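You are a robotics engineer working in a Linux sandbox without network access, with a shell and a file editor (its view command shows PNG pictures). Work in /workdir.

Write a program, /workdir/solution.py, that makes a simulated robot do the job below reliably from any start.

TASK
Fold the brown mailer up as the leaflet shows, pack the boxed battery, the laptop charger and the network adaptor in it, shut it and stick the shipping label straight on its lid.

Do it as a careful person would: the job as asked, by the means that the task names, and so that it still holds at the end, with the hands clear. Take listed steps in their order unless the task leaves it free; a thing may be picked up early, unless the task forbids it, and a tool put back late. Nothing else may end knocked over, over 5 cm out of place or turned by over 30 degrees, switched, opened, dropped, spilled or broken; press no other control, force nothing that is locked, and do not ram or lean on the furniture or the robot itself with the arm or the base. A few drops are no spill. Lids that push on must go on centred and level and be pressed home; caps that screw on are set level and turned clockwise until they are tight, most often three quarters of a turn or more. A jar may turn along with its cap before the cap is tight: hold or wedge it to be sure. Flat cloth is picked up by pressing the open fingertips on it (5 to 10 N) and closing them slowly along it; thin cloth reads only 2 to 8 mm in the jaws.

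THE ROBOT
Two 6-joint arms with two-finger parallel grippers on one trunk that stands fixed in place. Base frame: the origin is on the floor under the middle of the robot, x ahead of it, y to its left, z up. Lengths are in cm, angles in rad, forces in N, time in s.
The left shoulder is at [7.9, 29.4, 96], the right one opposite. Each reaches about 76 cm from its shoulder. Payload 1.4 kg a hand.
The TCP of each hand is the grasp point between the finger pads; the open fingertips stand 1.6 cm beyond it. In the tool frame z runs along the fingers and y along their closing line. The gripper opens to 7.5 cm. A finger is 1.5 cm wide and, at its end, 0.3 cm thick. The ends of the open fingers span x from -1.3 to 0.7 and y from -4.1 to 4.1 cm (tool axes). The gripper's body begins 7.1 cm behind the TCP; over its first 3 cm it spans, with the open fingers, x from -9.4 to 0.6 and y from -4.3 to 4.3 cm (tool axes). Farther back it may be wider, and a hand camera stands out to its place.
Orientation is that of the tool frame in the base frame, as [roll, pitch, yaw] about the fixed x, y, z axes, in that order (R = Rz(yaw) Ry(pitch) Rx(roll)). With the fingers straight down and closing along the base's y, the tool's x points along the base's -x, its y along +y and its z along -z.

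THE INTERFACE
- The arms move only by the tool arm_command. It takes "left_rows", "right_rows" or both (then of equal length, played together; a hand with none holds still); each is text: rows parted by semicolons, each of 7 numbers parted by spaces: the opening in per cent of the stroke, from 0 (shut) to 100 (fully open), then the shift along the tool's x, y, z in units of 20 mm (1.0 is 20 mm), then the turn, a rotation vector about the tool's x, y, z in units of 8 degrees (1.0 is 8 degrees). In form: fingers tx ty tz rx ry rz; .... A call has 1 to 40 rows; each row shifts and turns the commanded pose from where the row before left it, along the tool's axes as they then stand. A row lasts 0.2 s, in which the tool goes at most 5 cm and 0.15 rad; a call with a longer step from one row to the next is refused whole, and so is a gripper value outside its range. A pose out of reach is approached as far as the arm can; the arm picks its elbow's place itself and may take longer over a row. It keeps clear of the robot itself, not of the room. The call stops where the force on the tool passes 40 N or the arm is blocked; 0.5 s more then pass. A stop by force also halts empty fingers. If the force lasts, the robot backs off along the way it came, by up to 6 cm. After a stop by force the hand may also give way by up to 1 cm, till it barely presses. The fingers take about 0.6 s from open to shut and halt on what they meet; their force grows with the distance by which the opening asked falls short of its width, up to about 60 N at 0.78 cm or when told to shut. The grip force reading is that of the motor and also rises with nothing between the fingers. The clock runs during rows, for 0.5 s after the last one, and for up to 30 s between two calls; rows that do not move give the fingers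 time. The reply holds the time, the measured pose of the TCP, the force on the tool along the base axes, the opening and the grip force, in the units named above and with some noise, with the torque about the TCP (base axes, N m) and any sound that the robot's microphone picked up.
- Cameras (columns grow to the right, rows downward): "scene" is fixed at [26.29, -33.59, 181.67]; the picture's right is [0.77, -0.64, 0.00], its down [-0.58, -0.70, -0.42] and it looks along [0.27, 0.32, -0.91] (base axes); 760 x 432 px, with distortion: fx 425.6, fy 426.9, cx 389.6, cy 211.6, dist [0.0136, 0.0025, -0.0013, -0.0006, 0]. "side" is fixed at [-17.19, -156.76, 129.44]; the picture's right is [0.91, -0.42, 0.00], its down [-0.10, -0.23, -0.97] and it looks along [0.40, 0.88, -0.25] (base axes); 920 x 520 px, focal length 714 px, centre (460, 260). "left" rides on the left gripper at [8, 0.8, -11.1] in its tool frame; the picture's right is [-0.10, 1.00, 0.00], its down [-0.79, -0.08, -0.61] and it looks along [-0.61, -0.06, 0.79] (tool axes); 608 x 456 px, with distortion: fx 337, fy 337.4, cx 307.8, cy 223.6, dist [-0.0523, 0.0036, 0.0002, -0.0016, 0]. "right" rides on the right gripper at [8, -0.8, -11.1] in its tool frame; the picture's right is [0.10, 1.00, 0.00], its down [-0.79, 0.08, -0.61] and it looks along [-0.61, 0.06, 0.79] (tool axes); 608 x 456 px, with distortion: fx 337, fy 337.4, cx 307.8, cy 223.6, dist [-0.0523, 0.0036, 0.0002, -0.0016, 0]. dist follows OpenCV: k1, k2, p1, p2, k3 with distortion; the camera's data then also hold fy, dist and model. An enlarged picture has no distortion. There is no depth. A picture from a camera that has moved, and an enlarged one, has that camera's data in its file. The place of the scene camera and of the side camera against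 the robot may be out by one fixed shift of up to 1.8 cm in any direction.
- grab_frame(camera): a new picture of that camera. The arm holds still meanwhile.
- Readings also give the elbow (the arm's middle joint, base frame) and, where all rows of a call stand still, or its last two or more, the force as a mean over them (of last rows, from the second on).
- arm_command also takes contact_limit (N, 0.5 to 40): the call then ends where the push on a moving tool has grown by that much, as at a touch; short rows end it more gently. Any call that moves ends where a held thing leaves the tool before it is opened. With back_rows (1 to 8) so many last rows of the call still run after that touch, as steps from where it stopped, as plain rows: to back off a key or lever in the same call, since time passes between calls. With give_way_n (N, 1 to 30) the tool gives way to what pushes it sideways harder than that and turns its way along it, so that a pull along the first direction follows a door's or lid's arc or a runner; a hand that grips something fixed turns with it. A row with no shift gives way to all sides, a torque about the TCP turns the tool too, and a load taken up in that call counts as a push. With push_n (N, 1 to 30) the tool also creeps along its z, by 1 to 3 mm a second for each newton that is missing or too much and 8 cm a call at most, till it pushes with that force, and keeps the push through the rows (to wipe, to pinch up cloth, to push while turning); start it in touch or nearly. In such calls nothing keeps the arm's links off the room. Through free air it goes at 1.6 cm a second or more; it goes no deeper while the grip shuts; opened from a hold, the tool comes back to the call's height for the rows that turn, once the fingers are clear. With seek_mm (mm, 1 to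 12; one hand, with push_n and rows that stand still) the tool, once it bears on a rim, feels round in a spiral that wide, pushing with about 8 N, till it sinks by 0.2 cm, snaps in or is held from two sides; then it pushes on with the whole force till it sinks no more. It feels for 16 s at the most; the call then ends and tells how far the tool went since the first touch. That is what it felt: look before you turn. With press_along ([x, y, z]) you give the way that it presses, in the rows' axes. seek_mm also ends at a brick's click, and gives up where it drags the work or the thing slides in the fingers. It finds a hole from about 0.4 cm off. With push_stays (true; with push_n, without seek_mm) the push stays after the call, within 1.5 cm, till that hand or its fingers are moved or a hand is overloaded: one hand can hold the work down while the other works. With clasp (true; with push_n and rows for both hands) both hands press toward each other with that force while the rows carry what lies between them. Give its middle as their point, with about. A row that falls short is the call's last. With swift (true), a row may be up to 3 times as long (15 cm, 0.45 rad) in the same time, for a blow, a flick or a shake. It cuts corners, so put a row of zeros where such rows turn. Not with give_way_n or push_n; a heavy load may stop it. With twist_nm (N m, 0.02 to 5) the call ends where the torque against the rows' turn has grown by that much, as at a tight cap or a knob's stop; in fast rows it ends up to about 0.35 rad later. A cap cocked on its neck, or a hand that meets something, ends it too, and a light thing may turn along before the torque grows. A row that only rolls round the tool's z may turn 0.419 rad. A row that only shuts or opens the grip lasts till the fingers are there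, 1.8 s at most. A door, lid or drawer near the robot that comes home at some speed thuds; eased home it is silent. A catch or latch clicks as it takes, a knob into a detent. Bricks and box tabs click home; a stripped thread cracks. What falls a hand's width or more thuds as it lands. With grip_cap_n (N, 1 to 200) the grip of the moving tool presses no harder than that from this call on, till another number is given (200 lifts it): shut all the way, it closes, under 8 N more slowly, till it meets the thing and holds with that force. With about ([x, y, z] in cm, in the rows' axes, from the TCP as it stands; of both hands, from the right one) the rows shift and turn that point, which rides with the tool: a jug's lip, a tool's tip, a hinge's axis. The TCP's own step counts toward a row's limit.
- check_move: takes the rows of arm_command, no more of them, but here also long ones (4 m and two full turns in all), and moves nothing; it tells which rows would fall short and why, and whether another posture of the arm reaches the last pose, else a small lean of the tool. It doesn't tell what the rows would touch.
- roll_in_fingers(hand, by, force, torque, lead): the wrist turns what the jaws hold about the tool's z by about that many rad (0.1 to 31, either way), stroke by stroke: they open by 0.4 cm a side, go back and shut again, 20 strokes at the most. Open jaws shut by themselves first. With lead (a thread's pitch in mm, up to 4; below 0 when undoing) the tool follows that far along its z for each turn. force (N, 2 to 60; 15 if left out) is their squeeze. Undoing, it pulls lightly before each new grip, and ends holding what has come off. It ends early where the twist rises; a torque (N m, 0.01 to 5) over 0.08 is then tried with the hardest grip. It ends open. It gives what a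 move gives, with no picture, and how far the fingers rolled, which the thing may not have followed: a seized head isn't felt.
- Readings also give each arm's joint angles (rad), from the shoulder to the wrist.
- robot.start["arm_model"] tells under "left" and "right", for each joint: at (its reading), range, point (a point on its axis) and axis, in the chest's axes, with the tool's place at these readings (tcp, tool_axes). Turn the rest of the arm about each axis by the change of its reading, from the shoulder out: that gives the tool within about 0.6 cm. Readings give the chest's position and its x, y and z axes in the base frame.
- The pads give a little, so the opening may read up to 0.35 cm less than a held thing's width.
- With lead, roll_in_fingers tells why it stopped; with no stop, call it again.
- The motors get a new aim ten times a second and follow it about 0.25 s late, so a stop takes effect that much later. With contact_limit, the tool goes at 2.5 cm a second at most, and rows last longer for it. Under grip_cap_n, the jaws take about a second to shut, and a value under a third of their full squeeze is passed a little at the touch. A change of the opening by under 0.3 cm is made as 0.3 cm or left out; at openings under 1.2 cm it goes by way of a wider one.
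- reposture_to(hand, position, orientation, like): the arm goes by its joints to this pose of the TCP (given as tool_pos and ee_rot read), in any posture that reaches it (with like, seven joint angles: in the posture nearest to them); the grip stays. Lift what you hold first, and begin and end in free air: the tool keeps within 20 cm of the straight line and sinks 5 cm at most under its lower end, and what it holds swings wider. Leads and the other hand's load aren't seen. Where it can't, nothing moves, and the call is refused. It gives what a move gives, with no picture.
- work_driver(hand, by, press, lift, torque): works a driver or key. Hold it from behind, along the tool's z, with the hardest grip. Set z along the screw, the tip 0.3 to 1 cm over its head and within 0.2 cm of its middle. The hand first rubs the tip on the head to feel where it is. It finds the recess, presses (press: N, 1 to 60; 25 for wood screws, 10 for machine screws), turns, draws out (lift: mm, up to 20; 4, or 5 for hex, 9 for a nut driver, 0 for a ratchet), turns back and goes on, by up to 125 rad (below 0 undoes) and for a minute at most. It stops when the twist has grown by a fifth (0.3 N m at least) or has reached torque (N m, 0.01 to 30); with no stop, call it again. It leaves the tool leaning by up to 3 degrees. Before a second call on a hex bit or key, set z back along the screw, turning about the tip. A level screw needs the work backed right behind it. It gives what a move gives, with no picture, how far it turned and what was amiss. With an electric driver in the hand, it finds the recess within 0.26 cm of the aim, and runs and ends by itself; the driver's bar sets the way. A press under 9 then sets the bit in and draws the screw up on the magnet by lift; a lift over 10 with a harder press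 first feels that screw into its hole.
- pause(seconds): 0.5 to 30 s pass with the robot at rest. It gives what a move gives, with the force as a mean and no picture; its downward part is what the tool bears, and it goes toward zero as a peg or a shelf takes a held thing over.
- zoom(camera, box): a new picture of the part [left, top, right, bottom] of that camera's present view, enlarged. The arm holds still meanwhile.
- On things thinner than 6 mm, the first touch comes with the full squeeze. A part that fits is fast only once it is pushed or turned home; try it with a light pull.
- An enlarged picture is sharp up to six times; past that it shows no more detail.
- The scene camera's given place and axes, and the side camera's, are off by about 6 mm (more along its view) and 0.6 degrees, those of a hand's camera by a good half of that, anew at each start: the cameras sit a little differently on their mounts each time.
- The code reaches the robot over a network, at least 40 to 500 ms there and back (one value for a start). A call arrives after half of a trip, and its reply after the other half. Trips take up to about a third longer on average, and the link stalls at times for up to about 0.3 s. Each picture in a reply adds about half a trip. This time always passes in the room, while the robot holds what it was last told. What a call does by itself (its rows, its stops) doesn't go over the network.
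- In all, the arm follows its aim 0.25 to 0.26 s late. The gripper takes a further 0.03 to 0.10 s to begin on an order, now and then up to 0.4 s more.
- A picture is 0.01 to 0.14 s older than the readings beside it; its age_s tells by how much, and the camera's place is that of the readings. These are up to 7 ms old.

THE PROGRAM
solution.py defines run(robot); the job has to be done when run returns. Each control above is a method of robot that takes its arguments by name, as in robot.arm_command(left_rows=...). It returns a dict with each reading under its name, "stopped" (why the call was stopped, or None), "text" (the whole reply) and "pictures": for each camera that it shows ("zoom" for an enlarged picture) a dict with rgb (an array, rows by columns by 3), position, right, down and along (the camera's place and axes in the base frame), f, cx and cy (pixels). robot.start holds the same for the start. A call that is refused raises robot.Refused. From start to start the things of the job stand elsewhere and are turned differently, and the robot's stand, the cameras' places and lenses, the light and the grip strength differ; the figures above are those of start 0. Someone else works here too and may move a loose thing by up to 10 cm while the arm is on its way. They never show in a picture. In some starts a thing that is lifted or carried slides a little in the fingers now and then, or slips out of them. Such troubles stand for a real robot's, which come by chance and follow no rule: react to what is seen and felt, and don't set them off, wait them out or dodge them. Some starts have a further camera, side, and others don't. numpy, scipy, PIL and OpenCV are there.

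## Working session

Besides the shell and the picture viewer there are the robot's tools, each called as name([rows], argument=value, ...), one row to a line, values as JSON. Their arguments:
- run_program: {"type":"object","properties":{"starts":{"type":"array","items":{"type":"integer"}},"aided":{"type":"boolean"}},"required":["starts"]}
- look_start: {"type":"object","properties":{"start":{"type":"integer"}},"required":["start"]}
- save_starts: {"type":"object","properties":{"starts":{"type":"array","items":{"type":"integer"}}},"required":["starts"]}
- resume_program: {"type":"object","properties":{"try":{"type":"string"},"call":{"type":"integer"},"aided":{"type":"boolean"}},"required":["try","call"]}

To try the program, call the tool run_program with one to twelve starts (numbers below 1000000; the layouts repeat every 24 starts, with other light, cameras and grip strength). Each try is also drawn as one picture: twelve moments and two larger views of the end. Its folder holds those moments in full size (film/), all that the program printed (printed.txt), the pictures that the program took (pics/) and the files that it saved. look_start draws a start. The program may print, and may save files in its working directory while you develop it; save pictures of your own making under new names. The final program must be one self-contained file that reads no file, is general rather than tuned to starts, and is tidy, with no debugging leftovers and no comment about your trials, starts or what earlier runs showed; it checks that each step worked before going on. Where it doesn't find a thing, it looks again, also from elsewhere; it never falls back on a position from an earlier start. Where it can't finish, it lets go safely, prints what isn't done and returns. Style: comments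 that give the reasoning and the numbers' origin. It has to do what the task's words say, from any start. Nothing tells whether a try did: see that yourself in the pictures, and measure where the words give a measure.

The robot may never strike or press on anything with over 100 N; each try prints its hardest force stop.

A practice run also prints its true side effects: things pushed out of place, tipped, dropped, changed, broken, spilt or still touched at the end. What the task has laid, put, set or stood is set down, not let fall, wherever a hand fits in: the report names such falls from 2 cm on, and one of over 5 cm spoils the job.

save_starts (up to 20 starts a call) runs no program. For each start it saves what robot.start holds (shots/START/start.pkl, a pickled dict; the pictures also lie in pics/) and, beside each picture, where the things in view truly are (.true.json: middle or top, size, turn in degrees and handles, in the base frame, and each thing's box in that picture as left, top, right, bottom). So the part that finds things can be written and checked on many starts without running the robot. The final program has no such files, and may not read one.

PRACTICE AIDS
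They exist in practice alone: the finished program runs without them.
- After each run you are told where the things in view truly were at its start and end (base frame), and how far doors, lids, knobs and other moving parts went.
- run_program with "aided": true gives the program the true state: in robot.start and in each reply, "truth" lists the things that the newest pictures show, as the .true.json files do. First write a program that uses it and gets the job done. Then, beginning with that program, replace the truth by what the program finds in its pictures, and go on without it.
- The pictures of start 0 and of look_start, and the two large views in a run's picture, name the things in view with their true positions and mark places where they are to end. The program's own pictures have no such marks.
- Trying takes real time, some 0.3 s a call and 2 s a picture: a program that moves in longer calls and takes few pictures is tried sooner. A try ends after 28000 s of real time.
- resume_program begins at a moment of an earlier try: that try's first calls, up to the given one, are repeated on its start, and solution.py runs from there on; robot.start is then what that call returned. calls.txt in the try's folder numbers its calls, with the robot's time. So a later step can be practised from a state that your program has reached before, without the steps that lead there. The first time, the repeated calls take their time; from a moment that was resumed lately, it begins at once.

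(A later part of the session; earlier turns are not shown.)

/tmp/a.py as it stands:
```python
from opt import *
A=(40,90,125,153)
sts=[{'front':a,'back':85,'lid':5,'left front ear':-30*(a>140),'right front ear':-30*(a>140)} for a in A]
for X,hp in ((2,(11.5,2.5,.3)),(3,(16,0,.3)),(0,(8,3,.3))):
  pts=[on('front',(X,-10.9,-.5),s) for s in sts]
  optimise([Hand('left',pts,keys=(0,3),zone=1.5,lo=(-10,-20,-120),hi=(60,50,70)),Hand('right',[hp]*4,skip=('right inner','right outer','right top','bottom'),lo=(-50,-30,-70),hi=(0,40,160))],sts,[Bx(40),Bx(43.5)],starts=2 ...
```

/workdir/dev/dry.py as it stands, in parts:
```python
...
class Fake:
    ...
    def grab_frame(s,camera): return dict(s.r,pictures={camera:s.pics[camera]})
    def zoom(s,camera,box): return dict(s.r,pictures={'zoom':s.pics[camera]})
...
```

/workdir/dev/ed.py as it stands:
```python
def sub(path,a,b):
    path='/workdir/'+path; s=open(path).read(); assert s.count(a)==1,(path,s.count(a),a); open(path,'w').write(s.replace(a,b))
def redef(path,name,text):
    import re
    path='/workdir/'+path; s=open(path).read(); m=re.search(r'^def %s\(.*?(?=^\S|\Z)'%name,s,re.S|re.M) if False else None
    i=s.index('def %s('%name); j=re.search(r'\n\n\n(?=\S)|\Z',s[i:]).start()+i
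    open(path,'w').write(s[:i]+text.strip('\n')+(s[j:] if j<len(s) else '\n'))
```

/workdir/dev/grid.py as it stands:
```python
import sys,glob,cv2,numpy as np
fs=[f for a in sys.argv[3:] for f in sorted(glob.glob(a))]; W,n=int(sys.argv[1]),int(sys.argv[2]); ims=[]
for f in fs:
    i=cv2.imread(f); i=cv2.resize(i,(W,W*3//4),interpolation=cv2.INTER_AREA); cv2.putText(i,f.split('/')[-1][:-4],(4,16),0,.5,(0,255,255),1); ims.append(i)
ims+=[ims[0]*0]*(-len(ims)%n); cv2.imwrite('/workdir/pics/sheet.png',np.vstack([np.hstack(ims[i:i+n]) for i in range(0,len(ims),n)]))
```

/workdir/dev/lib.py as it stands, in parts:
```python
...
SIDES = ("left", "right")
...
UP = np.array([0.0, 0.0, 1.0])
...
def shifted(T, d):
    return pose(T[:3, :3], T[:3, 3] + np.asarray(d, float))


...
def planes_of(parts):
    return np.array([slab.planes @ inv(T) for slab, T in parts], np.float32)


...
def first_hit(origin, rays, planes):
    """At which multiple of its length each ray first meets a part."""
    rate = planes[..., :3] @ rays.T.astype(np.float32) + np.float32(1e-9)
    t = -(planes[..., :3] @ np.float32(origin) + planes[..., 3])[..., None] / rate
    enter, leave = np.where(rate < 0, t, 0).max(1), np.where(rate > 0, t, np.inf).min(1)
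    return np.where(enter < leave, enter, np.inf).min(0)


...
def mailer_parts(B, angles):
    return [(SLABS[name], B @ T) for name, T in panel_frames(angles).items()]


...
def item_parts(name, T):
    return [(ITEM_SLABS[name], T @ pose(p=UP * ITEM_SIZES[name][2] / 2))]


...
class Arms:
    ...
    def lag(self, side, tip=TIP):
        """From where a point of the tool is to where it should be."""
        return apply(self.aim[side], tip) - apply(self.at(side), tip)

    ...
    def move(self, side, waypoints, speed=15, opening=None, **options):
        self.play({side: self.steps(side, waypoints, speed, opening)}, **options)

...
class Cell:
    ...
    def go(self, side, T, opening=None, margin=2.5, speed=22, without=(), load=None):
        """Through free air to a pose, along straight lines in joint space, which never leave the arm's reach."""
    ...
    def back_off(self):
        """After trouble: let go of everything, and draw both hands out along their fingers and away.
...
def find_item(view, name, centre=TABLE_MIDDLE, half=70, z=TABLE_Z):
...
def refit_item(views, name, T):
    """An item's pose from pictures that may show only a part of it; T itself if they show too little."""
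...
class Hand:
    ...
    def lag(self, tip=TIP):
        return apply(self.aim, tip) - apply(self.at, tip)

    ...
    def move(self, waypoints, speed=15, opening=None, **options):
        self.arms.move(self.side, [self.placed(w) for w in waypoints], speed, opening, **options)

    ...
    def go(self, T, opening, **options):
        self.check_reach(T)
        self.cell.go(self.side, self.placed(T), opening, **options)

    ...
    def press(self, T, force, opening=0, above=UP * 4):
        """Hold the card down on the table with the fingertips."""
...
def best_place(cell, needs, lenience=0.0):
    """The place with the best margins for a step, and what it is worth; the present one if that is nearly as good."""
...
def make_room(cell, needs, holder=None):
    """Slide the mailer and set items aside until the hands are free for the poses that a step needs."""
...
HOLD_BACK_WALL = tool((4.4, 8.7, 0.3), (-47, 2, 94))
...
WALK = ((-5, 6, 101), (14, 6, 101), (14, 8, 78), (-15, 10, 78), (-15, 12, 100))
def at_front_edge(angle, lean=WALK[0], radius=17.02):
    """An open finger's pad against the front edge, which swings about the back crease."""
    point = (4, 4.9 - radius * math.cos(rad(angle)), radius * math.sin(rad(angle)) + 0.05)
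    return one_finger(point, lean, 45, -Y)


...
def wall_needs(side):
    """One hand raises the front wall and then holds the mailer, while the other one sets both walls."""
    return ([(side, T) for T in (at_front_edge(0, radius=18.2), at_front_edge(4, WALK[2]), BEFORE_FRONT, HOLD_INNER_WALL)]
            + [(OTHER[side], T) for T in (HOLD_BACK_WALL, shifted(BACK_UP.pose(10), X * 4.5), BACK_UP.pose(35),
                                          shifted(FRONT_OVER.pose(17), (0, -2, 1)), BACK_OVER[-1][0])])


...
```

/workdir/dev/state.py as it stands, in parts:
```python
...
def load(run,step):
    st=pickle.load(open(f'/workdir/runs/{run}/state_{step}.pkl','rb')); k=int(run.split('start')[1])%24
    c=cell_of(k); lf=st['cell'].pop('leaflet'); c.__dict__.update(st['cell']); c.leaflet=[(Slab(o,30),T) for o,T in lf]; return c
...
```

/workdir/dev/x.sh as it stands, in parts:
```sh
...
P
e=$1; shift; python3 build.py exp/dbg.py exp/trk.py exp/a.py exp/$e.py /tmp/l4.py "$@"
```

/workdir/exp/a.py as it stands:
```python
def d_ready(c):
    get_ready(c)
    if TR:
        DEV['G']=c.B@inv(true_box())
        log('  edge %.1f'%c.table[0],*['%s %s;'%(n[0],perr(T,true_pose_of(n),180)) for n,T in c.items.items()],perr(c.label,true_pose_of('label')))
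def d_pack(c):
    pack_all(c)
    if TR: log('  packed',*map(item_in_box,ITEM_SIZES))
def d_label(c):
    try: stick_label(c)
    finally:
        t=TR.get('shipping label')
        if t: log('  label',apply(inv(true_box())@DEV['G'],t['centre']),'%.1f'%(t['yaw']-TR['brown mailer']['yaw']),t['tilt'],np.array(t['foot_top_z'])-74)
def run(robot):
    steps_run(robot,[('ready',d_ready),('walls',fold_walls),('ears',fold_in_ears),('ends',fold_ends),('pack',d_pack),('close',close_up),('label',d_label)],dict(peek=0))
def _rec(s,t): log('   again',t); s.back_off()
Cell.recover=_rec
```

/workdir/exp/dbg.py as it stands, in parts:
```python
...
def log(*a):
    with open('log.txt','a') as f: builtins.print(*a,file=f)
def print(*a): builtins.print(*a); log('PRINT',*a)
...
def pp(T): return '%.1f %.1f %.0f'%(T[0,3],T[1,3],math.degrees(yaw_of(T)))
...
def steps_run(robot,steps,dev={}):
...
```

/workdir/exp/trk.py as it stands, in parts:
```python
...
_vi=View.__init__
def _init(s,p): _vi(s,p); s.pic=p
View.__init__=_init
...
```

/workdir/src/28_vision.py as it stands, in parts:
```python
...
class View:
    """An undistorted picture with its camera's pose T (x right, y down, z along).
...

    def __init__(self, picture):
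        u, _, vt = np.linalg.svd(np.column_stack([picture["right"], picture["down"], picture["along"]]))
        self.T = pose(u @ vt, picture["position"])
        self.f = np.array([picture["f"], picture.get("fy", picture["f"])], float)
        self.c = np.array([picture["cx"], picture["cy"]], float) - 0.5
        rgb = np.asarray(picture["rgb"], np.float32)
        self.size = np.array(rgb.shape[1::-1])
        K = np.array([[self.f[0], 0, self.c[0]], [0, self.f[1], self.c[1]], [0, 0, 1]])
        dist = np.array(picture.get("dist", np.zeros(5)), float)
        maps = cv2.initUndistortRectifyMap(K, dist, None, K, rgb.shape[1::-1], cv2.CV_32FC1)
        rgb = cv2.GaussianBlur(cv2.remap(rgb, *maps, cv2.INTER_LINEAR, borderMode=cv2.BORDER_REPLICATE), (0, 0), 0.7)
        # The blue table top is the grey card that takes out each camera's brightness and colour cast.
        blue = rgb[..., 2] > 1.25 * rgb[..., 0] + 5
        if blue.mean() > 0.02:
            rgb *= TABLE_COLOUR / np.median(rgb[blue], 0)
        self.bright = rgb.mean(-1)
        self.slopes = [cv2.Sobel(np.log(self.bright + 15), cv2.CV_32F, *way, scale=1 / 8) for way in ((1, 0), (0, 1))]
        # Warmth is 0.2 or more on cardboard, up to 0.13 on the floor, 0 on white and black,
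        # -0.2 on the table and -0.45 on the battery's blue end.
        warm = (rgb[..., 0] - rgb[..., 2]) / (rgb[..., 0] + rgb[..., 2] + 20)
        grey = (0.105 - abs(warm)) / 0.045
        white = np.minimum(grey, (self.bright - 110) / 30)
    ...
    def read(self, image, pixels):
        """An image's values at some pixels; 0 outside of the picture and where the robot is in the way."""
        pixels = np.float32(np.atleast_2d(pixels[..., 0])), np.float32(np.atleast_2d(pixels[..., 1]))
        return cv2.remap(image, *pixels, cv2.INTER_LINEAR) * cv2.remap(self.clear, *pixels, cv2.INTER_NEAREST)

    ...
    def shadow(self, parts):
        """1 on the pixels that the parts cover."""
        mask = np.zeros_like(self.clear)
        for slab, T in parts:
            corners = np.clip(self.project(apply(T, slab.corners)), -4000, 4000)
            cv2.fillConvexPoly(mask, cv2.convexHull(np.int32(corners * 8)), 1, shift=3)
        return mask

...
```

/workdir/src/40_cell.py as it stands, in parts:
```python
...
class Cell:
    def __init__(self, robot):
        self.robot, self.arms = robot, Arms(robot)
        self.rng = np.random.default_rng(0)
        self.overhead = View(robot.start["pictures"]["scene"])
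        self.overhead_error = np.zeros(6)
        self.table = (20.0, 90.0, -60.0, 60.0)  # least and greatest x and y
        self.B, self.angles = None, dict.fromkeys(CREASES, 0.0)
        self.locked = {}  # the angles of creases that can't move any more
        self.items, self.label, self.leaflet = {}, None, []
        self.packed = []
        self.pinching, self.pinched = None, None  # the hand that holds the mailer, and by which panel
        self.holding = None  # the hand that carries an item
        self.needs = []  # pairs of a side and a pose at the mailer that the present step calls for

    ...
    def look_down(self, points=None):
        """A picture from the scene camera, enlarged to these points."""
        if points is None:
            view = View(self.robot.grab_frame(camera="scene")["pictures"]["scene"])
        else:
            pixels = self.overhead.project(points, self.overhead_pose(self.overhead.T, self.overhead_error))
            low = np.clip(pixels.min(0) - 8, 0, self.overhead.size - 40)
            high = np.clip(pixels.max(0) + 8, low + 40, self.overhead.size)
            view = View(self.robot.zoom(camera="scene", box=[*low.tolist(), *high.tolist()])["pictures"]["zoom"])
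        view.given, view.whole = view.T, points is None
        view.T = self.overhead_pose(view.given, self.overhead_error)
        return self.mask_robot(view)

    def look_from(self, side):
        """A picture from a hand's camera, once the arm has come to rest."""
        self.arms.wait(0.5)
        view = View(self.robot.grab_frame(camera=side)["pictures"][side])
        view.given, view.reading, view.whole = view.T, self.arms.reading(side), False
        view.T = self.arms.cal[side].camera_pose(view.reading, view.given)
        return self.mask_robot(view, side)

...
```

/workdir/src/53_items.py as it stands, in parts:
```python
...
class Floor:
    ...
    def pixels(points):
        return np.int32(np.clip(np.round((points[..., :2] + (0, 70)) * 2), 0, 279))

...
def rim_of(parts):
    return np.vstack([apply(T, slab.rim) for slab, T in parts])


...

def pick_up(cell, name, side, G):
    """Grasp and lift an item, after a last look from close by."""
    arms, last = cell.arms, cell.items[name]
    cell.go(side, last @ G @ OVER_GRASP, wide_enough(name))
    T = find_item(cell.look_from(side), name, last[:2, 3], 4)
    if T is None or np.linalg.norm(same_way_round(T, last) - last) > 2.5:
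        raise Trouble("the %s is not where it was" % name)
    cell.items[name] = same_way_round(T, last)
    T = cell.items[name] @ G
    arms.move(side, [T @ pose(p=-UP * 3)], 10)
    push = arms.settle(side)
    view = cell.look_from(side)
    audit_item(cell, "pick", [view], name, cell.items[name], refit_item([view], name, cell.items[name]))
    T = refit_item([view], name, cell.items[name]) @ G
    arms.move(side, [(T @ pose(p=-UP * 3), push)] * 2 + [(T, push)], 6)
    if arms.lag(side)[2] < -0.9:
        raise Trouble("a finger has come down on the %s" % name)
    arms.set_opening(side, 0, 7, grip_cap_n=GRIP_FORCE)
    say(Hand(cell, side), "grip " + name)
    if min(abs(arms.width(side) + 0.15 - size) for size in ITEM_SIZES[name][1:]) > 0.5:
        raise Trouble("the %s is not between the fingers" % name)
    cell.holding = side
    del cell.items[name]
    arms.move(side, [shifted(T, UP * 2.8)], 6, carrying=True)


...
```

View /workdir/pics/s92.png

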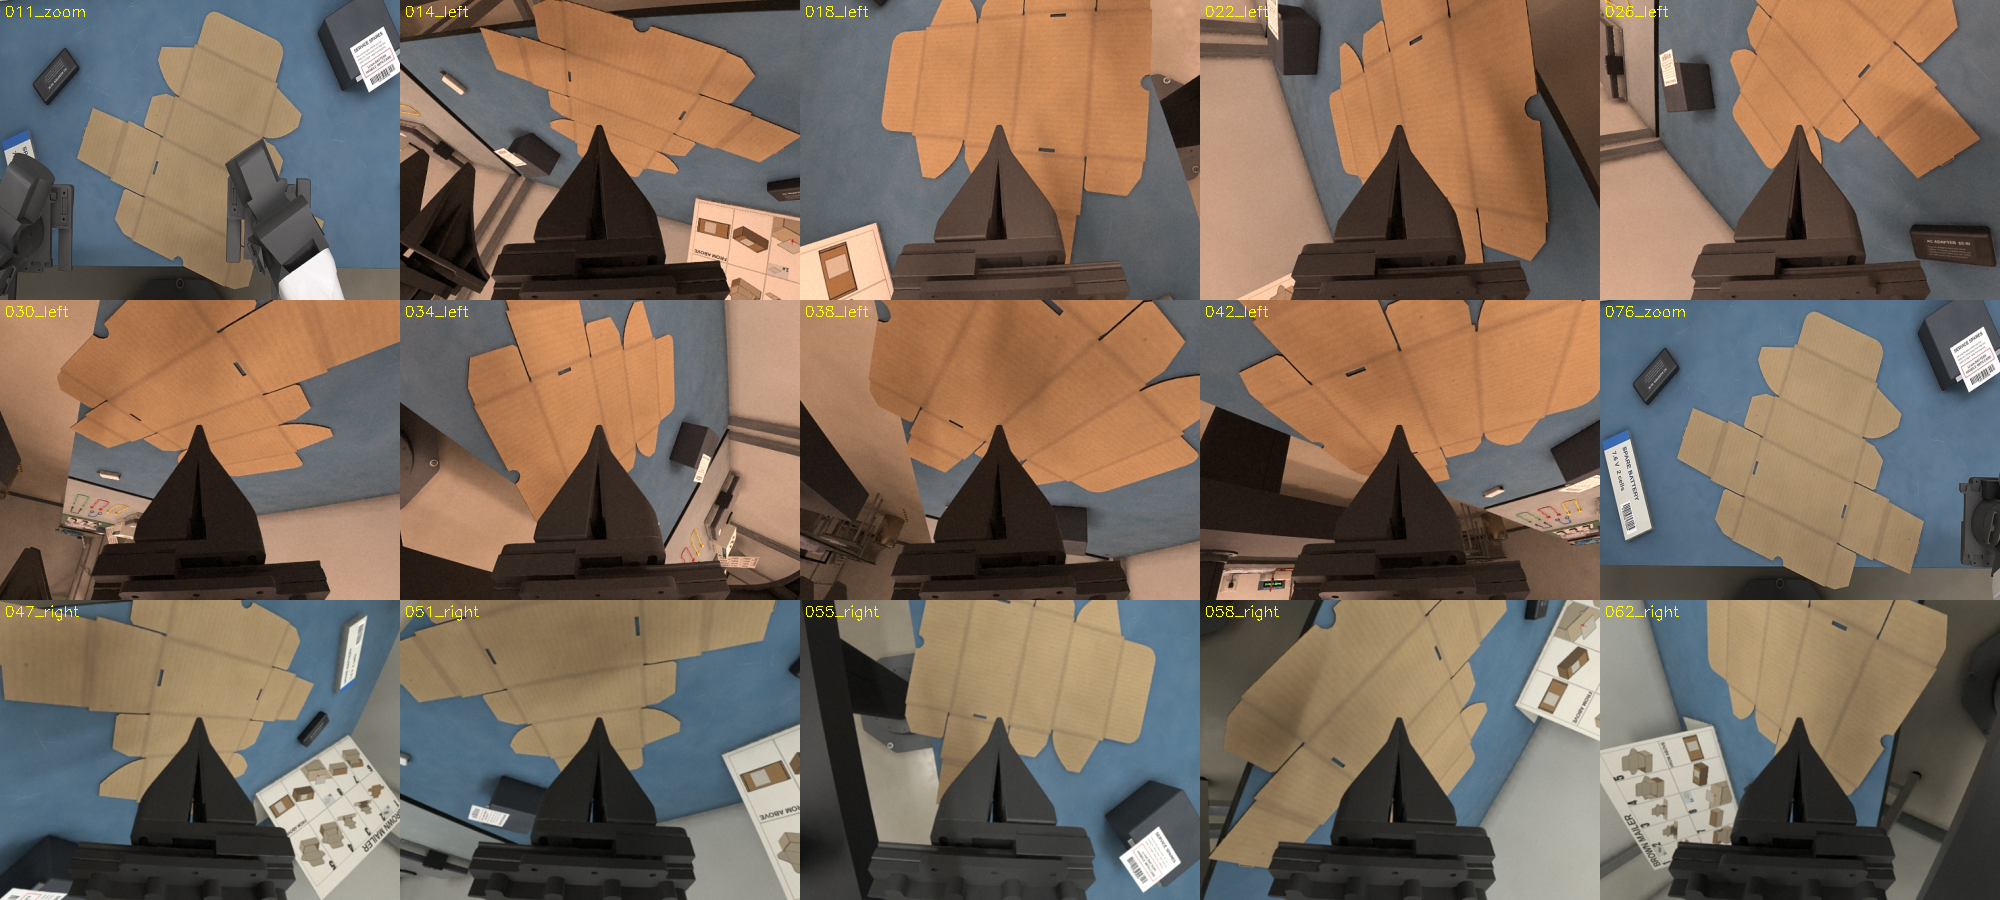

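```bash
cd /workdir; cat > /tmp/t2.py <<'E'
import cv2,glob,numpy as np,os
for r in sorted(glob.glob('runs/155_start*'))+sorted(glob.glob('runs/154_start*')):
    out=[]
    for cam in ('zoom','left','right'):
        fs=sorted(glob.glob(r+'/pics/*_%s.png'%cam))[1:9]; L=[]
        for f in fs:
            im=cv2.GaussianBlur(cv2.imread(f).astype(np.float32),(0,0),.7)[::4,::4]; b=im[...,0]/(im[...,2]+4); lv=np.percentile(b,92); m=b>lv*.8
            L.append([lv,*np.median(im[m],0)[::-1],m.mean(),(b>1.25).mean()])
        L=np.median(L,0); out.append('%s %.2f rgb %3.0f %3.0f %3.0f new %.2f old %.2f'%(cam[0],*L))
    print(r[5:],' | '.join(out))
E
python3 /tmp/t2.py; cd runs/155_start86/pics; ls | grep png | tail -24 | tr '\n' ' '; python3 /workdir/dev/grid.py 400 4 ../../155_start74/pics/401_left.png ../../155_start74/pics/397_zoom.png ../../155_start74/pics/407_zoom.png ../../155_start74/pics/408_zoom.png $(ls | grep png | tail -8)
```

```text
155_start74 z 1.59 rgb  88 116 143 new 0.47 old 0.47 | l 1.55 rgb  80 108 130 new 0.15 old 0.15 | r 1.51 rgb  90 116 138 new 0.21 old 0.20
155_start79 z 1.79 rgb  83 122 153 new 0.30 old 0.31 | l 1.59 rgb  79 109 130 new 0.24 old 0.24 | r 1.52 rgb  87 116 137 new 0.24 old 0.19
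155_start81 z 1.56 rgb  96 129 152 new 0.39 old 0.39 | l 1.53 rgb 127 164 193 new 0.29 old 0.28 | r 1.57 rgb  95 129 153 new 0.26 old 0.26
155_start82 z 1.56 rgb  91 121 147 new 0.32 old 0.32 | l 1.50 rgb  96 126 152 new 0.14 old 0.14 | r 1.55 rgb  81 110 133 new 0.20 old 0.20
155_start83 z 1.40 rgb  94 118 135 new 0.35 old 0.34 | l 1.45 rgb  82 107 124 new 0.19 old 0.19 | r 1.46 rgb  84 110 127 new 0.19 old 0.19
155_start84 z 1.47 rgb  94 122 142 new 0.35 old 0.35 | l 1.32 rgb 105 128 139 new 0.23 old 0.20 | r 1.32 rgb 101 125 137 new 0.21 old 0.19
155_start85 z 1.39 rgb  79  98 113 new 0.37 old 0.35 | l 1.46 rgb  74  97 114 new 0.23 old 0.23 | r 1.46 rgb  88 114 135 new 0.21 old 0.21
155_start86 z 1.49 rgb  84 111 129 new 0.43 old 0.43 | l 1.50 rgb  86 112 131 new 0.28 old 0.28 | r 1.51 rgb  78 105 122 new 0.25 old 0.24
155_start87 z 1.54 rgb  83 113 132 new 0.41 old 0.41 | l 1.42 rgb  78 101 114 new 0.24 old 0.23 | r 1.46 rgb  82 109 125 new 0.23 old 0.22
155_start89 z 1.51 rgb  65  86 102 new 0.35 old 0.35 | l 1.40 rgb  84 107 122 new 0.24 old 0.23 | r 1.44 rgb  80 106 121 new 0.28 old 0.27
155_start90 z 1.54 rgb  81 106 128 new 0.44 old 0.44 | l 1.50 rgb  72  94 114 new 0.24 old 0.24 | r 1.59 rgb  66  89 111 new 0.22 old 0.22
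155_start92 z 1.50 rgb  87 112 135 new 0.44 old 0.44 | l 1.04 rgb 100 104 108 new 0.19 old 0.00 | r 1.51 rgb  81 108 128 new 0.16 old 0.16
154_start24 z 1.37 rgb  98 123 137 new 0.39 old 0.36 | l 1.37 rgb  97 123 136 new 0.26 old 0.24 | r 1.32 rgb 106 128 143 new 0.25 old 0.17
154_start25 z 1.57 rgb  68  92 112 new 0.48 old 0.48 | l 1.56 rgb  71  95 115 new 0.23 old 0.23 | r 1.64 rgb  74 103 127 new 0.26 old 0.26
154_start27 z 1.37 rgb 100 123 138 new 0.35 old 0.31 | l 1.33 rgb 142 178 195 new 0.22 old 0.19 | r 1.38 rgb 110 139 158 new 0.20 old 0.18
154_start28 z 1.45 rgb  84 107 126 new 0.32 old 0.32 | l 1.56 rgb  82 107 131 new 0.18 old 0.18 | r 1.54 rgb  83 110 134 new 0.21 old 0.21
154_start29 z 1.54 rgb  81 107 127 new 0.37 old 0.37 | l 1.55 rgb  78 103 122 new 0.17 old 0.17 | r 1.50 rgb  89 119 140 new 0.17 old 0.17
154_start30 z 1.61 rgb  86 118 143 new 0.35 old 0.35 | l 1.44 rgb  79 102 119 new 0.18 old 0.18 | r 1.62 rgb  74 103 126 new 0.18 old 0.18
154_start40 z 1.46 rgb  79 101 118 new 0.41 old 0.41 | l 1.62 rgb  76 106 129 new 0.20 old 0.20 | r 1.58 rgb  90 121 148 new 0.21 old 0.21
154_start56 z 1.66 rgb  93 127 157 new 0.39 old 0.40 | l 1.57 rgb  79 106 130 new 0.19 old 0.19 | r 1.62 rgb  99 133 164 new 0.21 old 0.22
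154_start59 z 1.51 rgb 101 133 156 new 0.34 old 0.34 | l 1.25 rgb 110 129 141 new 0.23 old 0.07 | r 1.67 rgb  91 127 154 new 0.19 old 0.19
154_start63 z 1.42 rgb 113 143 161 new 0.42 old 0.41 | l 1.48 rgb 102 135 156 new 0.23 old 0.23 | r 1.46 rgb  97 127 146 new 0.21 old 0.21
154_start67 z 1.45 rgb 106 135 156 new 0.33 old 0.32 | l 1.46 rgb 103 133 154 new 0.24 old 0.23 | r 1.42 rgb 122 154 175 new 0.23 old 0.20
154_start70 z 1.34 rgb  82 100 112 new 0.53 old 0.49 | l 1.46 rgb  81 105 122 new 0.21 old 0.21 | r 1.44 rgb  81 105 119 new 0.23 old 0.22
153_right.png 156_zoom.png 159_left.png 164_right.png 178_zoom.png 213_zoom.png 216_left.png 220_right.png 223_zoom.png 226_left.png 230_right.png 244_zoom.png 278_zoom.png 281_left.png 286_right.png 288_zoom.png 291_left.png 295_right.png 329_zoom.png 332_left.png 336_right.png 338_zoom.png 342_left.png 346_right.png 
```

View /workdir/pics/sheet.png

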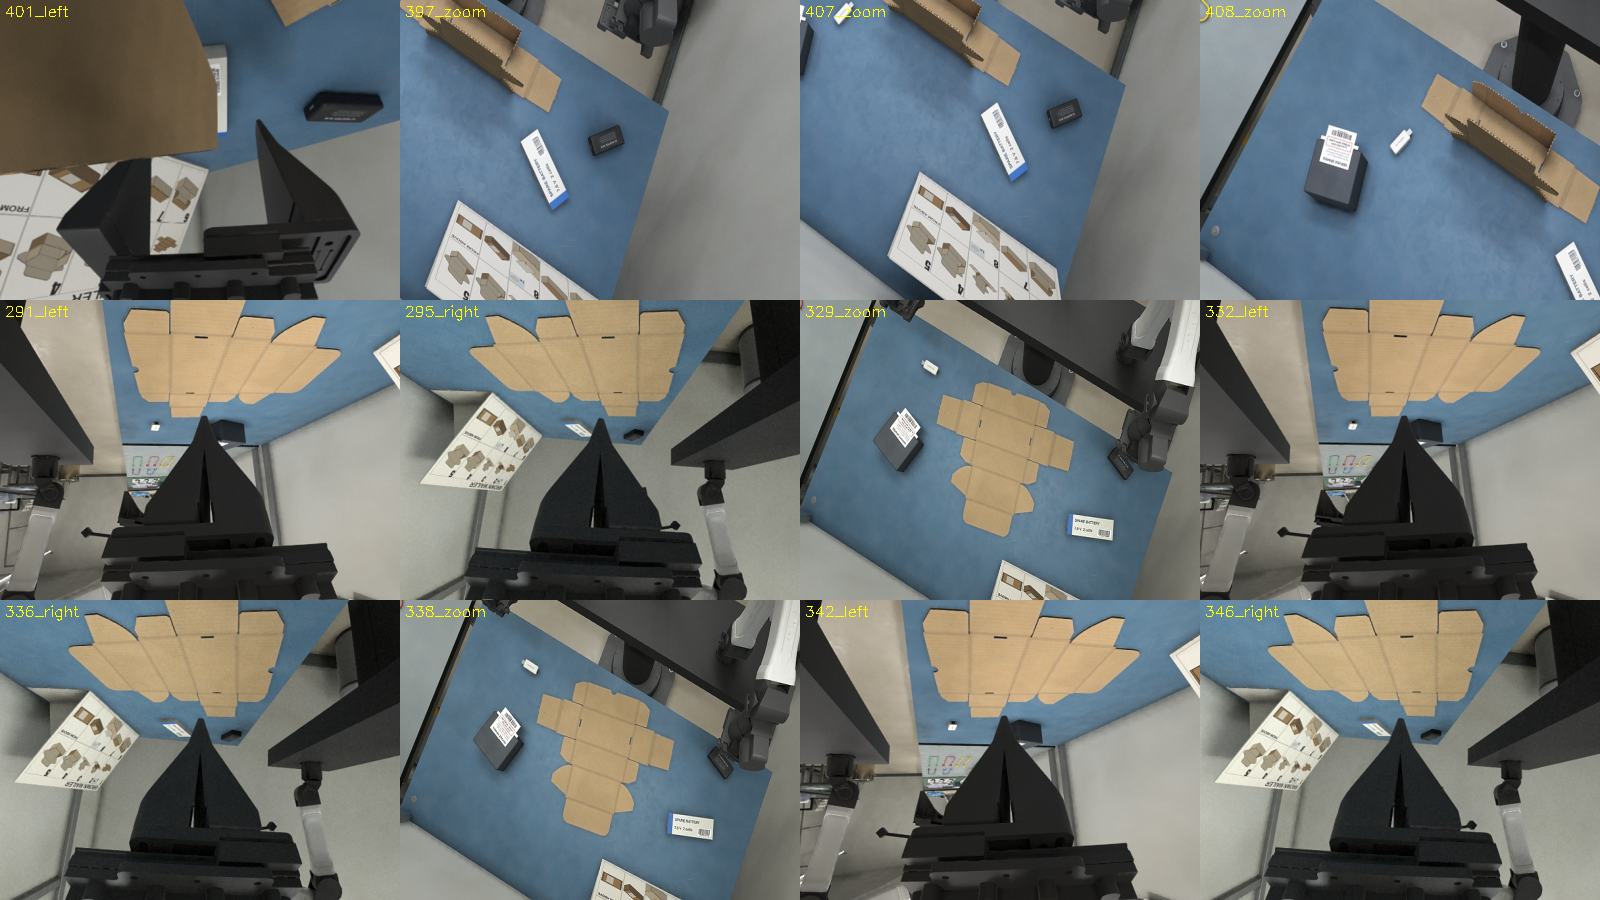

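```bash
cd /workdir; cat > /tmp/e.py <<'E'
from ed import *
sub('src/28_vision.py','''    def __init__(self, picture):
        u, _, vt''','''    def __init__(self, picture, tints):
        u, _, vt''')
sub('src/28_vision.py','''        blue = rgb[..., 2] > 1.25 * rgb[..., 0] + 5
''','''        # It is the bluest tenth of most pictures; the list of tints keeps what that was in this camera's others.
        blueness = rgb[..., 2] / (rgb[..., 0] + 4)
        tints.append(np.percentile(blueness, 92))
        blue = blueness > 0.81 * np.median(tints)
''')
sub('src/40_cell.py','''        self.overhead = View(robot.start["pictures"]["scene"])
''','''        self.tints = {camera: [] for camera in ("scene", *SIDES)}
        self.overhead = View(robot.start["pictures"]["scene"], self.tints["scene"])
''')
sub('src/40_cell.py','''            view = View(self.robot.grab_frame(camera="scene")["pictures"]["scene"])
''','''            picture = self.robot.grab_frame(camera="scene")["pictures"]["scene"]
''')
sub('src/40_cell.py','''            view = View(self.robot.zoom(camera="scene", box=[*low.tolist(), *high.tolist()])["pictures"]["zoom"])
''','''            picture = self.robot.zoom(camera="scene", box=[*low.tolist(), *high.tolist()])["pictures"]["zoom"]
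        view = View(picture, self.tints["scene"])
''')
sub('src/40_cell.py','''["pictures"][side])
''','''["pictures"][side], self.tints[side])
''')
sub('exp/trk.py','def _init(s,p): _vi(s,p); s.pic=p','def _init(s,p,*a): _vi(s,p,*a); s.pic=p')
sub('src/53_items.py','''def pick_up(cell, name, side, G):''','''def look_at_item(cell, name, side):
    """A hand's picture, less the panels of the mailer that stand before the item, and whether there are any."""
    view = cell.look_from(side)
    eye, rim = view.T[:3, 3], rim_of(item_parts(name, cell.items[name]))
    before = [part for part in mailer_parts(cell.B, cell.angles) if first_hit(eye, rim - eye, planes_of([part])).min() < 1]
    # So near the camera, half a centimetre of error in a panel's place is some 20 pixels.
    view.clear *= 1 - cv2.dilate(view.shadow(before), np.ones((41, 41)))
    return view, bool(before)


def pick_up(cell, name, side, G):''')
sub('src/53_items.py','''    T = find_item(cell.look_from(side), name, last[:2, 3], 4)
''','''    view, hidden = look_at_item(cell, name, side)
    T = find_item(view, name, last[:2, 3], 4)
    if T is None and hidden:
        T = refit_item([view], name, last)
''')
sub('src/53_items.py','''    view = cell.look_from(side)
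    audit_item''','''    view = look_at_item(cell, name, side)[0]
    audit_item''')
E
cd dev; PYTHONPATH=. python3 /tmp/e.py; cd ..; cat > /tmp/t3.py <<'E'
import pickle,glob,re
for r in sorted(glob.glob('runs/15[234]_start*')):
    fs=sorted(glob.glob(r+'/ins_*.pkl')); D=[pickle.load(open(f,'rb')) for f in fs]; out=[]
    cl=[int(x) for x in re.findall(r'(\d+) heard: click',open(r+'/log.txt').read())] if fs else []
    for i,(f,d) in enumerate(zip(fs,D)):
        k=(d['A0']['left inner']>80)+(d['A0']['right inner']>80)
        if k and len(out)<6: out.append('%s[%d%s] %.0f/%.0f'%(f[-7:-4],k,(d['pinching'] or '-')[0],D[min(i+1,len(D)-1)]['A0']['back'],d['A']['back']))
    if out: print(r[5:],cl,' '.join(out))
E
timeout 100 python3 /tmp/t3.py; grep -n -B3 "slip$" runs/154_start25/log.txt runs/154_start56/log.txt | cut -c1-130 | head -30; grep -n "def steps_run" -A22 exp/dbg.py | cut -c1-220
```

```text
153_start26 [402, 441] 415[1r] 89/88 428[1-] 89/88 454[1l] 90/89 470[1l] 90/89 483[1-] 90/89 512[1-] 90/89
153_start33 [438, 476] 451[1r] 89/88 464[1-] 89/88 489[1l] 90/89 505[1l] 91/89 518[1-] 91/89 547[1-] 91/89
153_start39 [474, 518] 487[1r] 90/88 500[1-] 90/88 533[1l] 91/89 549[1l] 89/89 562[1-] 90/89 592[1-] 91/89
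153_start41 [469, 510] 482[1r] 89/87 485[1r] 89/87 494[1-] 89/88 523[1l] 91/89 527[1l] 91/89 542[1l] 90/89
153_start42 [458, 496] 472[1r] 89/87 475[1r] 89/88 488[1-] 89/88 513[1l] 90/89 517[1l] 91/89 532[1l] 91/89
153_start44 [396, 435] 409[1r] 88/88 422[1-] 89/88 448[1l] 90/89 464[1l] 92/89 477[1-] 93/89 505[1-] 94/89
153_start45 [395, 436] 408[1r] 88/87 421[1-] 88/87 449[1l] 90/89 465[1l] 92/89 478[1-] 92/89 505[1-] 93/89
153_start46 [450, 494] 463[1r] 90/88 466[1r] 90/88 479[1-] 91/88 507[1l] 90/89 523[1l] 93/89 536[1-] 94/89
153_start47 [521, 557] 465[1r] 84/79 492[1-] 86/83 501[1-] 86/83 532[1r] 90/88 545[1-] 90/88 570[1l] 91/89
154_start24 [456, 497] 469[1r] 90/88 482[1-] 90/88 510[1l] 90/89 526[1l] 91/89 539[1-] 92/89 568[1-] 92/89
154_start25 [439, 480] 452[1r] 91/88 465[1-] 91/88 494[1l] 93/89 510[1l] 90/89 523[1-] 90/89 552[1-] 90/89
154_start27 [427, 470] 411[1r] 84/77 440[1r] 89/88 453[1-] 89/88 483[1l] 89/89 499[1l] 90/89 512[1-] 91/89
154_start28 [374, 416] 387[1r] 89/88 400[1-] 89/88 429[1l] 89/89 445[1l] 89/89 458[1-] 90/89 463[1-] 90/89
154_start29 [363, 404] 376[1r] 89/88 389[1-] 90/88 418[1l] 91/89 434[1l] 90/89 447[1-] 91/89 452[1-] 91/89
154_start30 [469, 508] 461[1r] 84/82 482[1r] 89/88 495[1-] 90/88 521[1l] 91/89 537[1l] 89/89 550[1-] 89/89
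154_start40 [420, 460] 412[1r] 89/85 433[1r] 91/88 446[1-] 91/88 473[1l] 92/89 489[1l] 90/89 502[1-] 90/89
154_start56 [600, 644] 657[1l] 92/89 673[1l] 90/89 686[1-] 91/89 691[1-] 91/89 733[1-] 92/89 734[1-] 93/89
154_start59 [484, 523] 497[1r] 91/88 500[1r] 92/88 509[1-] 92/89 536[1l] 91/89 552[1l] 93/89 561[1-] 94/89
154_start63 [524, 569] 537[1r] 88/87 540[1r] 88/87 553[1-] 88/87 582[1l] 89/89 598[1l] 89/89 611[1-] 90/89
154_start67 [444, 485] 457[1r] 90/88 470[1-] 91/88 498[1l] 91/89 514[1l] 90/89 527[1-] 91/89 532[1-] 91/89
154_start70 [523, 561] 536[1r] 89/88 539[1r] 88/88 548[1-] 89/88 574[1l] 91/89 590[1l] 90/89 599[1-] 90/89
runs/154_start25/log.txt-13-  see 88 moved 0.5 1.2 -2.6 
runs/154_start25/log.txt-14-    edge l [  3.8 -10.1   0.2] lag [-0.1 -0.4  0.1] F [ 0.  6. -2.] w3.45
runs/154_start25/log.txt-15-    walked l [ 2.3 -5.1  4.2] lag [ 1.4 -5.  -2.6] F [ 0. -0.  1.] w3.39
runs/154_start25/log.txt:16:   slip
runs/154_start25/log.txt-17-    edge l [  3.7 -10.    0.2] lag [ 0.  -0.4  0.1] F [ 0.  6. -2.] w3.45
runs/154_start25/log.txt-18-    walked l [ 2.5 -5.1  4.2] lag [ 1.3 -5.  -2.6] F [ 0. -1.  2.] w3.39
runs/154_start25/log.txt:19:   slip
runs/154_start25/log.txt-20-    edge l [ 3.8 -9.9  0.2] lag [-0.1 -0.5  0.1] F [ 0.  6. -1.] w3.45
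runs/154_start25/log.txt-21-    walked l [ 2.6 -4.9  4.3] lag [ 1.1 -5.1 -2.7] F [ 0. -0.  1.] w3.39
runs/154_start25/log.txt:22:   slip
runs/154_start25/log.txt-23-    edge l [ 3.7 -9.9  0.1] lag [-0.  -0.6  0.1] F [ 0.  6. -1.] w3.45
runs/154_start25/log.txt-24-    walked l [ 2.6 -5.   4.2] lag [ 1.2 -5.  -2.6] F [ 0. -0.  1.] w3.39
runs/154_start25/log.txt:25:   slip
--
runs/154_start56/log.txt-20-   place 39.1 0.2 -82 -> 39.1 0.2 -82 1.3
runs/154_start56/log.txt-21-    edge l [  4.1 -10.4   0.1] lag [-0.4 -0.1  0.1] F [-0.  6. -2.] w3.44
runs/154_start56/log.txt-22-    walked l [ 2.8 -6.6  3.3] lag [ 0.9 -3.9 -1.6] F [ 0. -1.  1.] w3.40
runs/154_start56/log.txt:23:   slip
60:def steps_run(robot,steps,dev={}):
61-    robot=Counting(robot); first=0; names=[n for n,_ in steps]
62-    pos=np.array(robot.start.get('left_tool_pos',[0]*3)+robot.start.get('right_tool_pos',[0]*3))
63-    sts=[pickle.loads(zlib.decompress(base64.b64decode(b))) for b in RESUME.values()] if robot.start.get('clock',1)>0.5 else []
64-    if sts:
65-        st=min(sts,key=lambda s:np.abs(pos-s['pos']).sum()); c=Cell.__new__(Cell); c.__dict__.update(st['cell']); c.robot=robot; [c.__dict__.setdefault(k,v) for k,v in dict(needs=[],packed=[],locked=[],pinched="front"
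66-        c.leaflet=[(Slab(o,30),T) for o,T in c.leaflet]; c.overhead=View.__new__(View); c.overhead.__dict__.update(st['over'])
67-        a=c.arms=Arms.__new__(Arms); a.__dict__.update(st['arms']); a.astray=set(); a.robot=robot; a.reply=robot.start; a.cal={s:Calibration(s,x) for s,x in a.cal.items()}
68-        robot.n=st['n']; TR.update(st['TR']); TRN.update(st['TRN']); DEV.update(st['DEV']); first=names.index(st['done'])+1
69-    else: c=Cell(robot)
70-    DEV['t0']=time.process_time(); DEV.update(dev)
71-    for n,f in steps[first:]:
72-        try: f(c)
73-        except Exception as e:
74-            log('FAIL',n,repr(e) if isinstance(e,Trouble) else traceback.format_exc()[-700:]); break
75-        c.arms.wait(.5); save_state(c,n)
76-        log('==',n,'n%d t%.0f p%d cpu%.0f'%(robot.n,c.arms.reply['clock'],robot.pics,time.process_time()-DEV['t0']),pp(c.B),'')
77-    return c
78-def d_cal_old(c):
79-    look_round(c); e=calibrate(c); log('  cal max',round(max(np.median(x) for x in e),2),len(e))
80-    if TR:
81-        DEV['G']=c.B@inv(true_box()); log('  gauge',perr(c.B,inv(DEV['G'])@c.B))
82-    v=c.look_down(); find_table(c,v); L=find_label(c.look_down(square_round(c.label,14)),c.label[:2,3],5); c.label=c.label if L is None else L
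```

```bash
cd /workdir; cat > exp/crk.py <<'E'
def try_crack(hand,tag,l0=None,push=7,ang=4,up=1,down=-3,x=0,steps=False,walk=None):
    W=list(walk or WALK); W[0]=l0 or W[0]
    E=lambda a,lean,r=17.02: shifted(at_front_edge(a,lean,r),X*x)
    before,edge=E(0,W[0],18.2),E(0,W[0])
    hand.go(shifted(before,UP*3),45,margin=1.5)
    hand.move([before,(before,-8*UP),(before,-8*UP)],4)
    hand.move([(edge,(0,2,-7)),(edge,(0,push,-6)),(edge,(0,push,down))],3)
    out=[hand.lag()]; felt=17.1+np.clip(hand.lag()[1],-1.2,0.5)
    for part in ([[w] for w in W] if steps else [W[:1],W[1:]]):
        if np.linalg.norm(hand.lag())<1.8:
            hand.move([(E(ang,lean,felt),(0,push,up)) for lean in part for _ in range(2)],6); out.append(hand.lag())
    ok=np.linalg.norm(hand.lag())<1.8
    log(tag,'OK' if ok else 'SLIP',*out)
    hand.move([hand.aim,E(ang,W[-1],19)] if ok else [shifted(hand.aim,UP*3)],8)
def d_crack(c):
    hand=Hand(c,max(SIDES,key=lambda side:best_place(c,wall_needs(side))[1])); make_room(c,wall_needs(hand.side))
    log('side',hand.side,pp(c.B)); c.back_off(); holder=hand.other
    holder.press(HOLD_BACK_WALL,20); holder.move([(HOLD_BACK_WALL,(0,-4,-21))])
    for tag,k in [('base',dict(steps=True)),('ty2',dict(l0=(-5,2,101))),('ty11',dict(l0=(-5,11,101))),('tx-10',dict(l0=(-10,6,101))),('tx0',dict(l0=(0,6,101))),
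                  ('az110',dict(l0=(-5,6,110))),('p10',dict(push=10)),('p5',dict(push=5)),('a2.5',dict(ang=2.5)),('up-1',dict(up=-1)),('dn6',dict(down=-6)),('x3',dict(x=3)),('base',{})]:
        try: try_crack(hand,tag,**k)
        except Trouble as t: log(tag,t); break
    c.back_off()
def run(robot):
    steps_run(robot,[('ready',d_ready),('crack',d_crack)],dict(peek=0))
E
python3 build.py exp/dbg.py exp/trk.py exp/a.py exp/crk.py
```

```text
(no output)
```

run_program(starts=[86,25], aided=true)

```text
start 86: the program ran to its end; ended at 313 s after 152 calls; force stops 0; side effects: none; picture: runs/156_start86/film.png
truly, at the start (base frame, cm): brown mailer middle [47.6, 2.0, 74.1], turned -120.0 degrees; boxed battery middle [52.0, 40.3, 74.8], turned 109.0 degrees; brown mailer inside top [47.9, 1.8, 74.3], turned -120.0 degrees; laptop charger middle [31.2, 43.1, 75.1], turned 69.0 degrees; network adaptor middle [36.7, -32.8, 74.8], turned -91.0 degrees; shipping label middle [56.2, -30.5, 81.5], turned -108.0 degrees; brown mailer right front ear middle [34.3, -4.4, 74.1], turned to -0.0 degrees (shut 90.0, open 0.0); brown mailer right wall top middle [38.7, -13.7, 74.1], turned to 0.0 degrees (shut 90.0, open 0.0); brown mailer right outer wall middle [40.7, -10.2, 74.1], turned to -0.0 degrees (shut 90.0, open 0.0); brown mailer right inner wall middle [36.8, -17.0, 74.1], turned to 0.0 degrees (shut 90.0, open 0.0); brown mailer front wall middle [40.2, 6.2, 74.1], turned to -0.0 degrees (shut 90.0, open 0.0); brown mailer right back ear middle [48.9, -12.7, 74.1], turned to 0.0 degrees (shut 90.0, open 0.0); brown mailer back wall middle [55.0, -2.3, 74.1], turned to -0.0 degrees (shut 90.0, open 0.0); brown mailer left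 front ear middle [46.3, 16.7, 74.1], turned to -0.0 degrees (shut 90.0, open 0.0); brown mailer right lid wing middle [56.3, -16.7, 74.1], turned to 0.0 degrees (shut 90.0, open 0.0); brown mailer left outer wall middle [54.5, 14.1, 74.1], turned to -0.0 degrees (shut 90.0, open 0.0)
truly, at the end (base frame, cm): brown mailer middle [41.6, -2.0, 74.1], turned -78.0 degrees; boxed battery middle [52.0, 40.3, 74.8], turned 109.0 degrees; brown mailer inside top [42.0, -2.0, 74.3], turned -78.0 degrees; laptop charger middle [31.2, 43.1, 75.1], turned 69.0 degrees; network adaptor middle [36.7, -32.8, 74.8], turned -91.0 degrees; shipping label middle [56.2, -30.5, 81.5], turned -108.0 degrees; brown mailer left inner wall middle [36.9, 19.3, 74.2], turned to 0.0 degrees (shut 90.0, open 0.0); brown mailer right front ear middle [36.0, -15.7, 74.2], turned to 0.0 degrees (shut 90.0, open 0.0); brown mailer right inner wall middle [46.2, -23.4, 74.2], turned to -0.0 degrees (shut 90.0, open 0.0); brown mailer left wall top middle [37.7, 15.5, 74.2], turned to 0.0 degrees (shut 90.0, open 0.0); brown mailer right wall top middle [45.4, -19.6, 74.2], turned to 0.0 degrees (shut 90.0, open 0.0); brown mailer right outer wall middle [44.6, -15.7, 74.2], turned to 0.2 degrees (shut 90.0, open 0.0); brown mailer left outer wall middle [38.6, 11.6, 74.2], turned to 0.0 degrees (shut 90.0, open 0.0); brown mailer left front ear middle [30.8, 8.0, 74.2], turned to 0.0 degrees (shut 90.0, open 0.0); brown mailer left back ear middle [47.2, 11.6, 74.2], turned to 0.1 degrees (shut 90.0, open 0.0); label feeder middle [60.5, -31.9, 77.7], turned -108.0 degrees
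truly, parts that move: brown mailer right front ear turns from 90 (shut) to 0 (open) degrees: -0 at the start, -0 to -0 on the way, 0 at the end; brown mailer right wall top turns from 90 (shut) to 0 (open) degrees: 0 at the start, 0 to 0.1 on the way, 0 at the end; brown mailer right outer wall turns from 90 (shut) to 0 (open) degrees: -0 at the start, -0 to 0.2 on the way, 0.2 at the end; brown mailer right inner wall turns from 90 (shut) to 0 (open) degrees: 0 at the start, 0 to 0 on the way, -0 at the end; brown mailer front wall turns from 90 (shut) to 0 (open) degrees: -0 at the start, -0 to 5.2 on the way, -0 at the end; brown mailer right back ear turns from 90 (shut) to 0 (open) degrees: 0 at the start, 0 to 0.2 on the way, 0.2 at the end; brown mailer back wall turns from 90 (shut) to 0 (open) degrees: -0 at the start, -0 to 1.5 on the way, 0 at the end; brown mailer left front ear turns from 90 (shut) to 0 (open) degrees: -0 at the start, -0 to -0 on the way, 0 at the end

start 25: the program ran to its end; ended at 392 s after 172 calls; force stops 0; side effects: none; picture: runs/156_start25/film.png
truly, at the start (base frame, cm): brown mailer middle [47.5, -4.1, 74.1], turned -110.0 degrees; boxed battery middle [57.1, 28.3, 74.8], turned 23.0 degrees; brown mailer inside top [47.9, -4.2, 74.3], turned -110.0 degrees; laptop charger middle [47.8, 43.0, 75.1], turned 1.0 degrees; network adaptor middle [30.8, -29.4, 74.8], turned 145.0 degrees; shipping label middle [55.2, -39.0, 81.5], turned -70.0 degrees; brown mailer right front ear middle [35.4, -12.6, 74.1], turned to -0.0 degrees (shut 90.0, open 0.0); brown mailer left front ear middle [43.8, 10.2, 74.1], turned to -0.0 degrees (shut 90.0, open 0.0); brown mailer right outer wall middle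 [42.7, -17.2, 74.1], turned to -0.0 degrees (shut 90.0, open 0.0); brown mailer front wall middle [39.5, -1.2, 74.1], turned to -0.0 degrees (shut 90.0, open 0.0); brown mailer right wall top middle [41.3, -21.0, 74.1], turned to 0.0 degrees (shut 90.0, open 0.0); brown mailer right inner wall middle [39.9, -24.6, 74.1], turned to 0.0 degrees (shut 90.0, open 0.0); brown mailer left outer wall middle [52.3, 9.0, 74.1], turned to -0.0 degrees (shut 90.0, open 0.0); brown mailer right back ear middle [51.2, -18.4, 74.1], turned to 0.0 degrees (shut 90.0, open 0.0); brown mailer left wall top middle [53.7, 12.8, 74.1], turned to 0.0 degrees (shut 90.0, open 0.0); brown mailer left inner wall middle [55.1, 16.4, 74.1], turned to 0.0 degrees (shut 90.0, open 0.0)
truly, at the end (base frame, cm): brown mailer middle [44.0, 0.4, 74.1], turned -95.0 degrees; boxed battery middle [31.9, 44.1, 74.8], turned 90.0 degrees; brown mailer inside top [44.4, 0.4, 74.3], turned -95.0 degrees; laptop charger middle [47.8, 43.0, 75.1], turned 1.0 degrees; network adaptor middle [30.8, -29.4, 74.8], turned 145.0 degrees; shipping label middle [55.2, -39.0, 81.5], turned -70.0 degrees; brown mailer right inner wall middle [42.0, -21.3, 74.2], turned to 0.0 degrees (shut 90.0, open 0.0); brown mailer right wall top middle [42.3, -17.5, 74.2], turned to 0.0 degrees (shut 90.0, open 0.0); brown mailer left inner wall middle [46.0, 22.2, 74.2], turned to -0.0 degrees (shut 90.0, open 0.0); brown mailer left front ear middle [36.7, 13.3, 74.2], turned to 0.0 degrees (shut 90.0, open 0.0); brown mailer right front ear middle [34.5, -10.9, 74.2], turned to 0.0 degrees (shut 90.0, open 0.0); brown mailer left wall top middle [45.6, 18.4, 74.2], turned to -0.1 degrees (shut 90.0, open 0.0); brown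 mailer right outer wall middle [42.7, -13.5, 74.1], turned to -0.0 degrees (shut 90.0, open 0.0); brown mailer left outer wall middle [45.2, 14.4, 74.2], turned to 0.2 degrees (shut 90.0, open 0.0); label feeder middle [59.4, -37.5, 77.7], turned -70.0 degrees; brown mailer right back ear middle [51.2, -12.4, 74.2], turned to 0.0 degrees (shut 90.0, open 0.0)
truly, parts that move: brown mailer right front ear turns from 90 (shut) to 0 (open) degrees: -0 at the start, -0 to -0 on the way, 0 at the end; brown mailer left front ear turns from 90 (shut) to 0 (open) degrees: -0 at the start, -0 to 0.1 on the way, 0 at the end; brown mailer right outer wall turns from 90 (shut) to 0 (open) degrees: -0 at the start, -0 to 1.2 on the way, -0 at the end; brown mailer front wall turns from 90 (shut) to 0 (open) degrees: -0 at the start, -0 to 6.4 on the way, 0.6 at the end; brown mailer right wall top turns from 90 (shut) to 0 (open) degrees: 0 at the start, 0 to 0.1 on the way, 0 at the end; brown mailer right inner wall turns from 90 (shut) to 0 (open) degrees: 0 at the start, 0 to 0.1 on the way, 0 at the end; brown mailer left outer wall turns from 90 (shut) to 0 (open) degrees: -0 at the start, -0 to 1.1 on the way, 0.2 at the end; brown mailer right back ear turns from 90 (shut) to 0 (open) degrees: 0 at the start, 0 to 0 on the way, 0 at the end
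```

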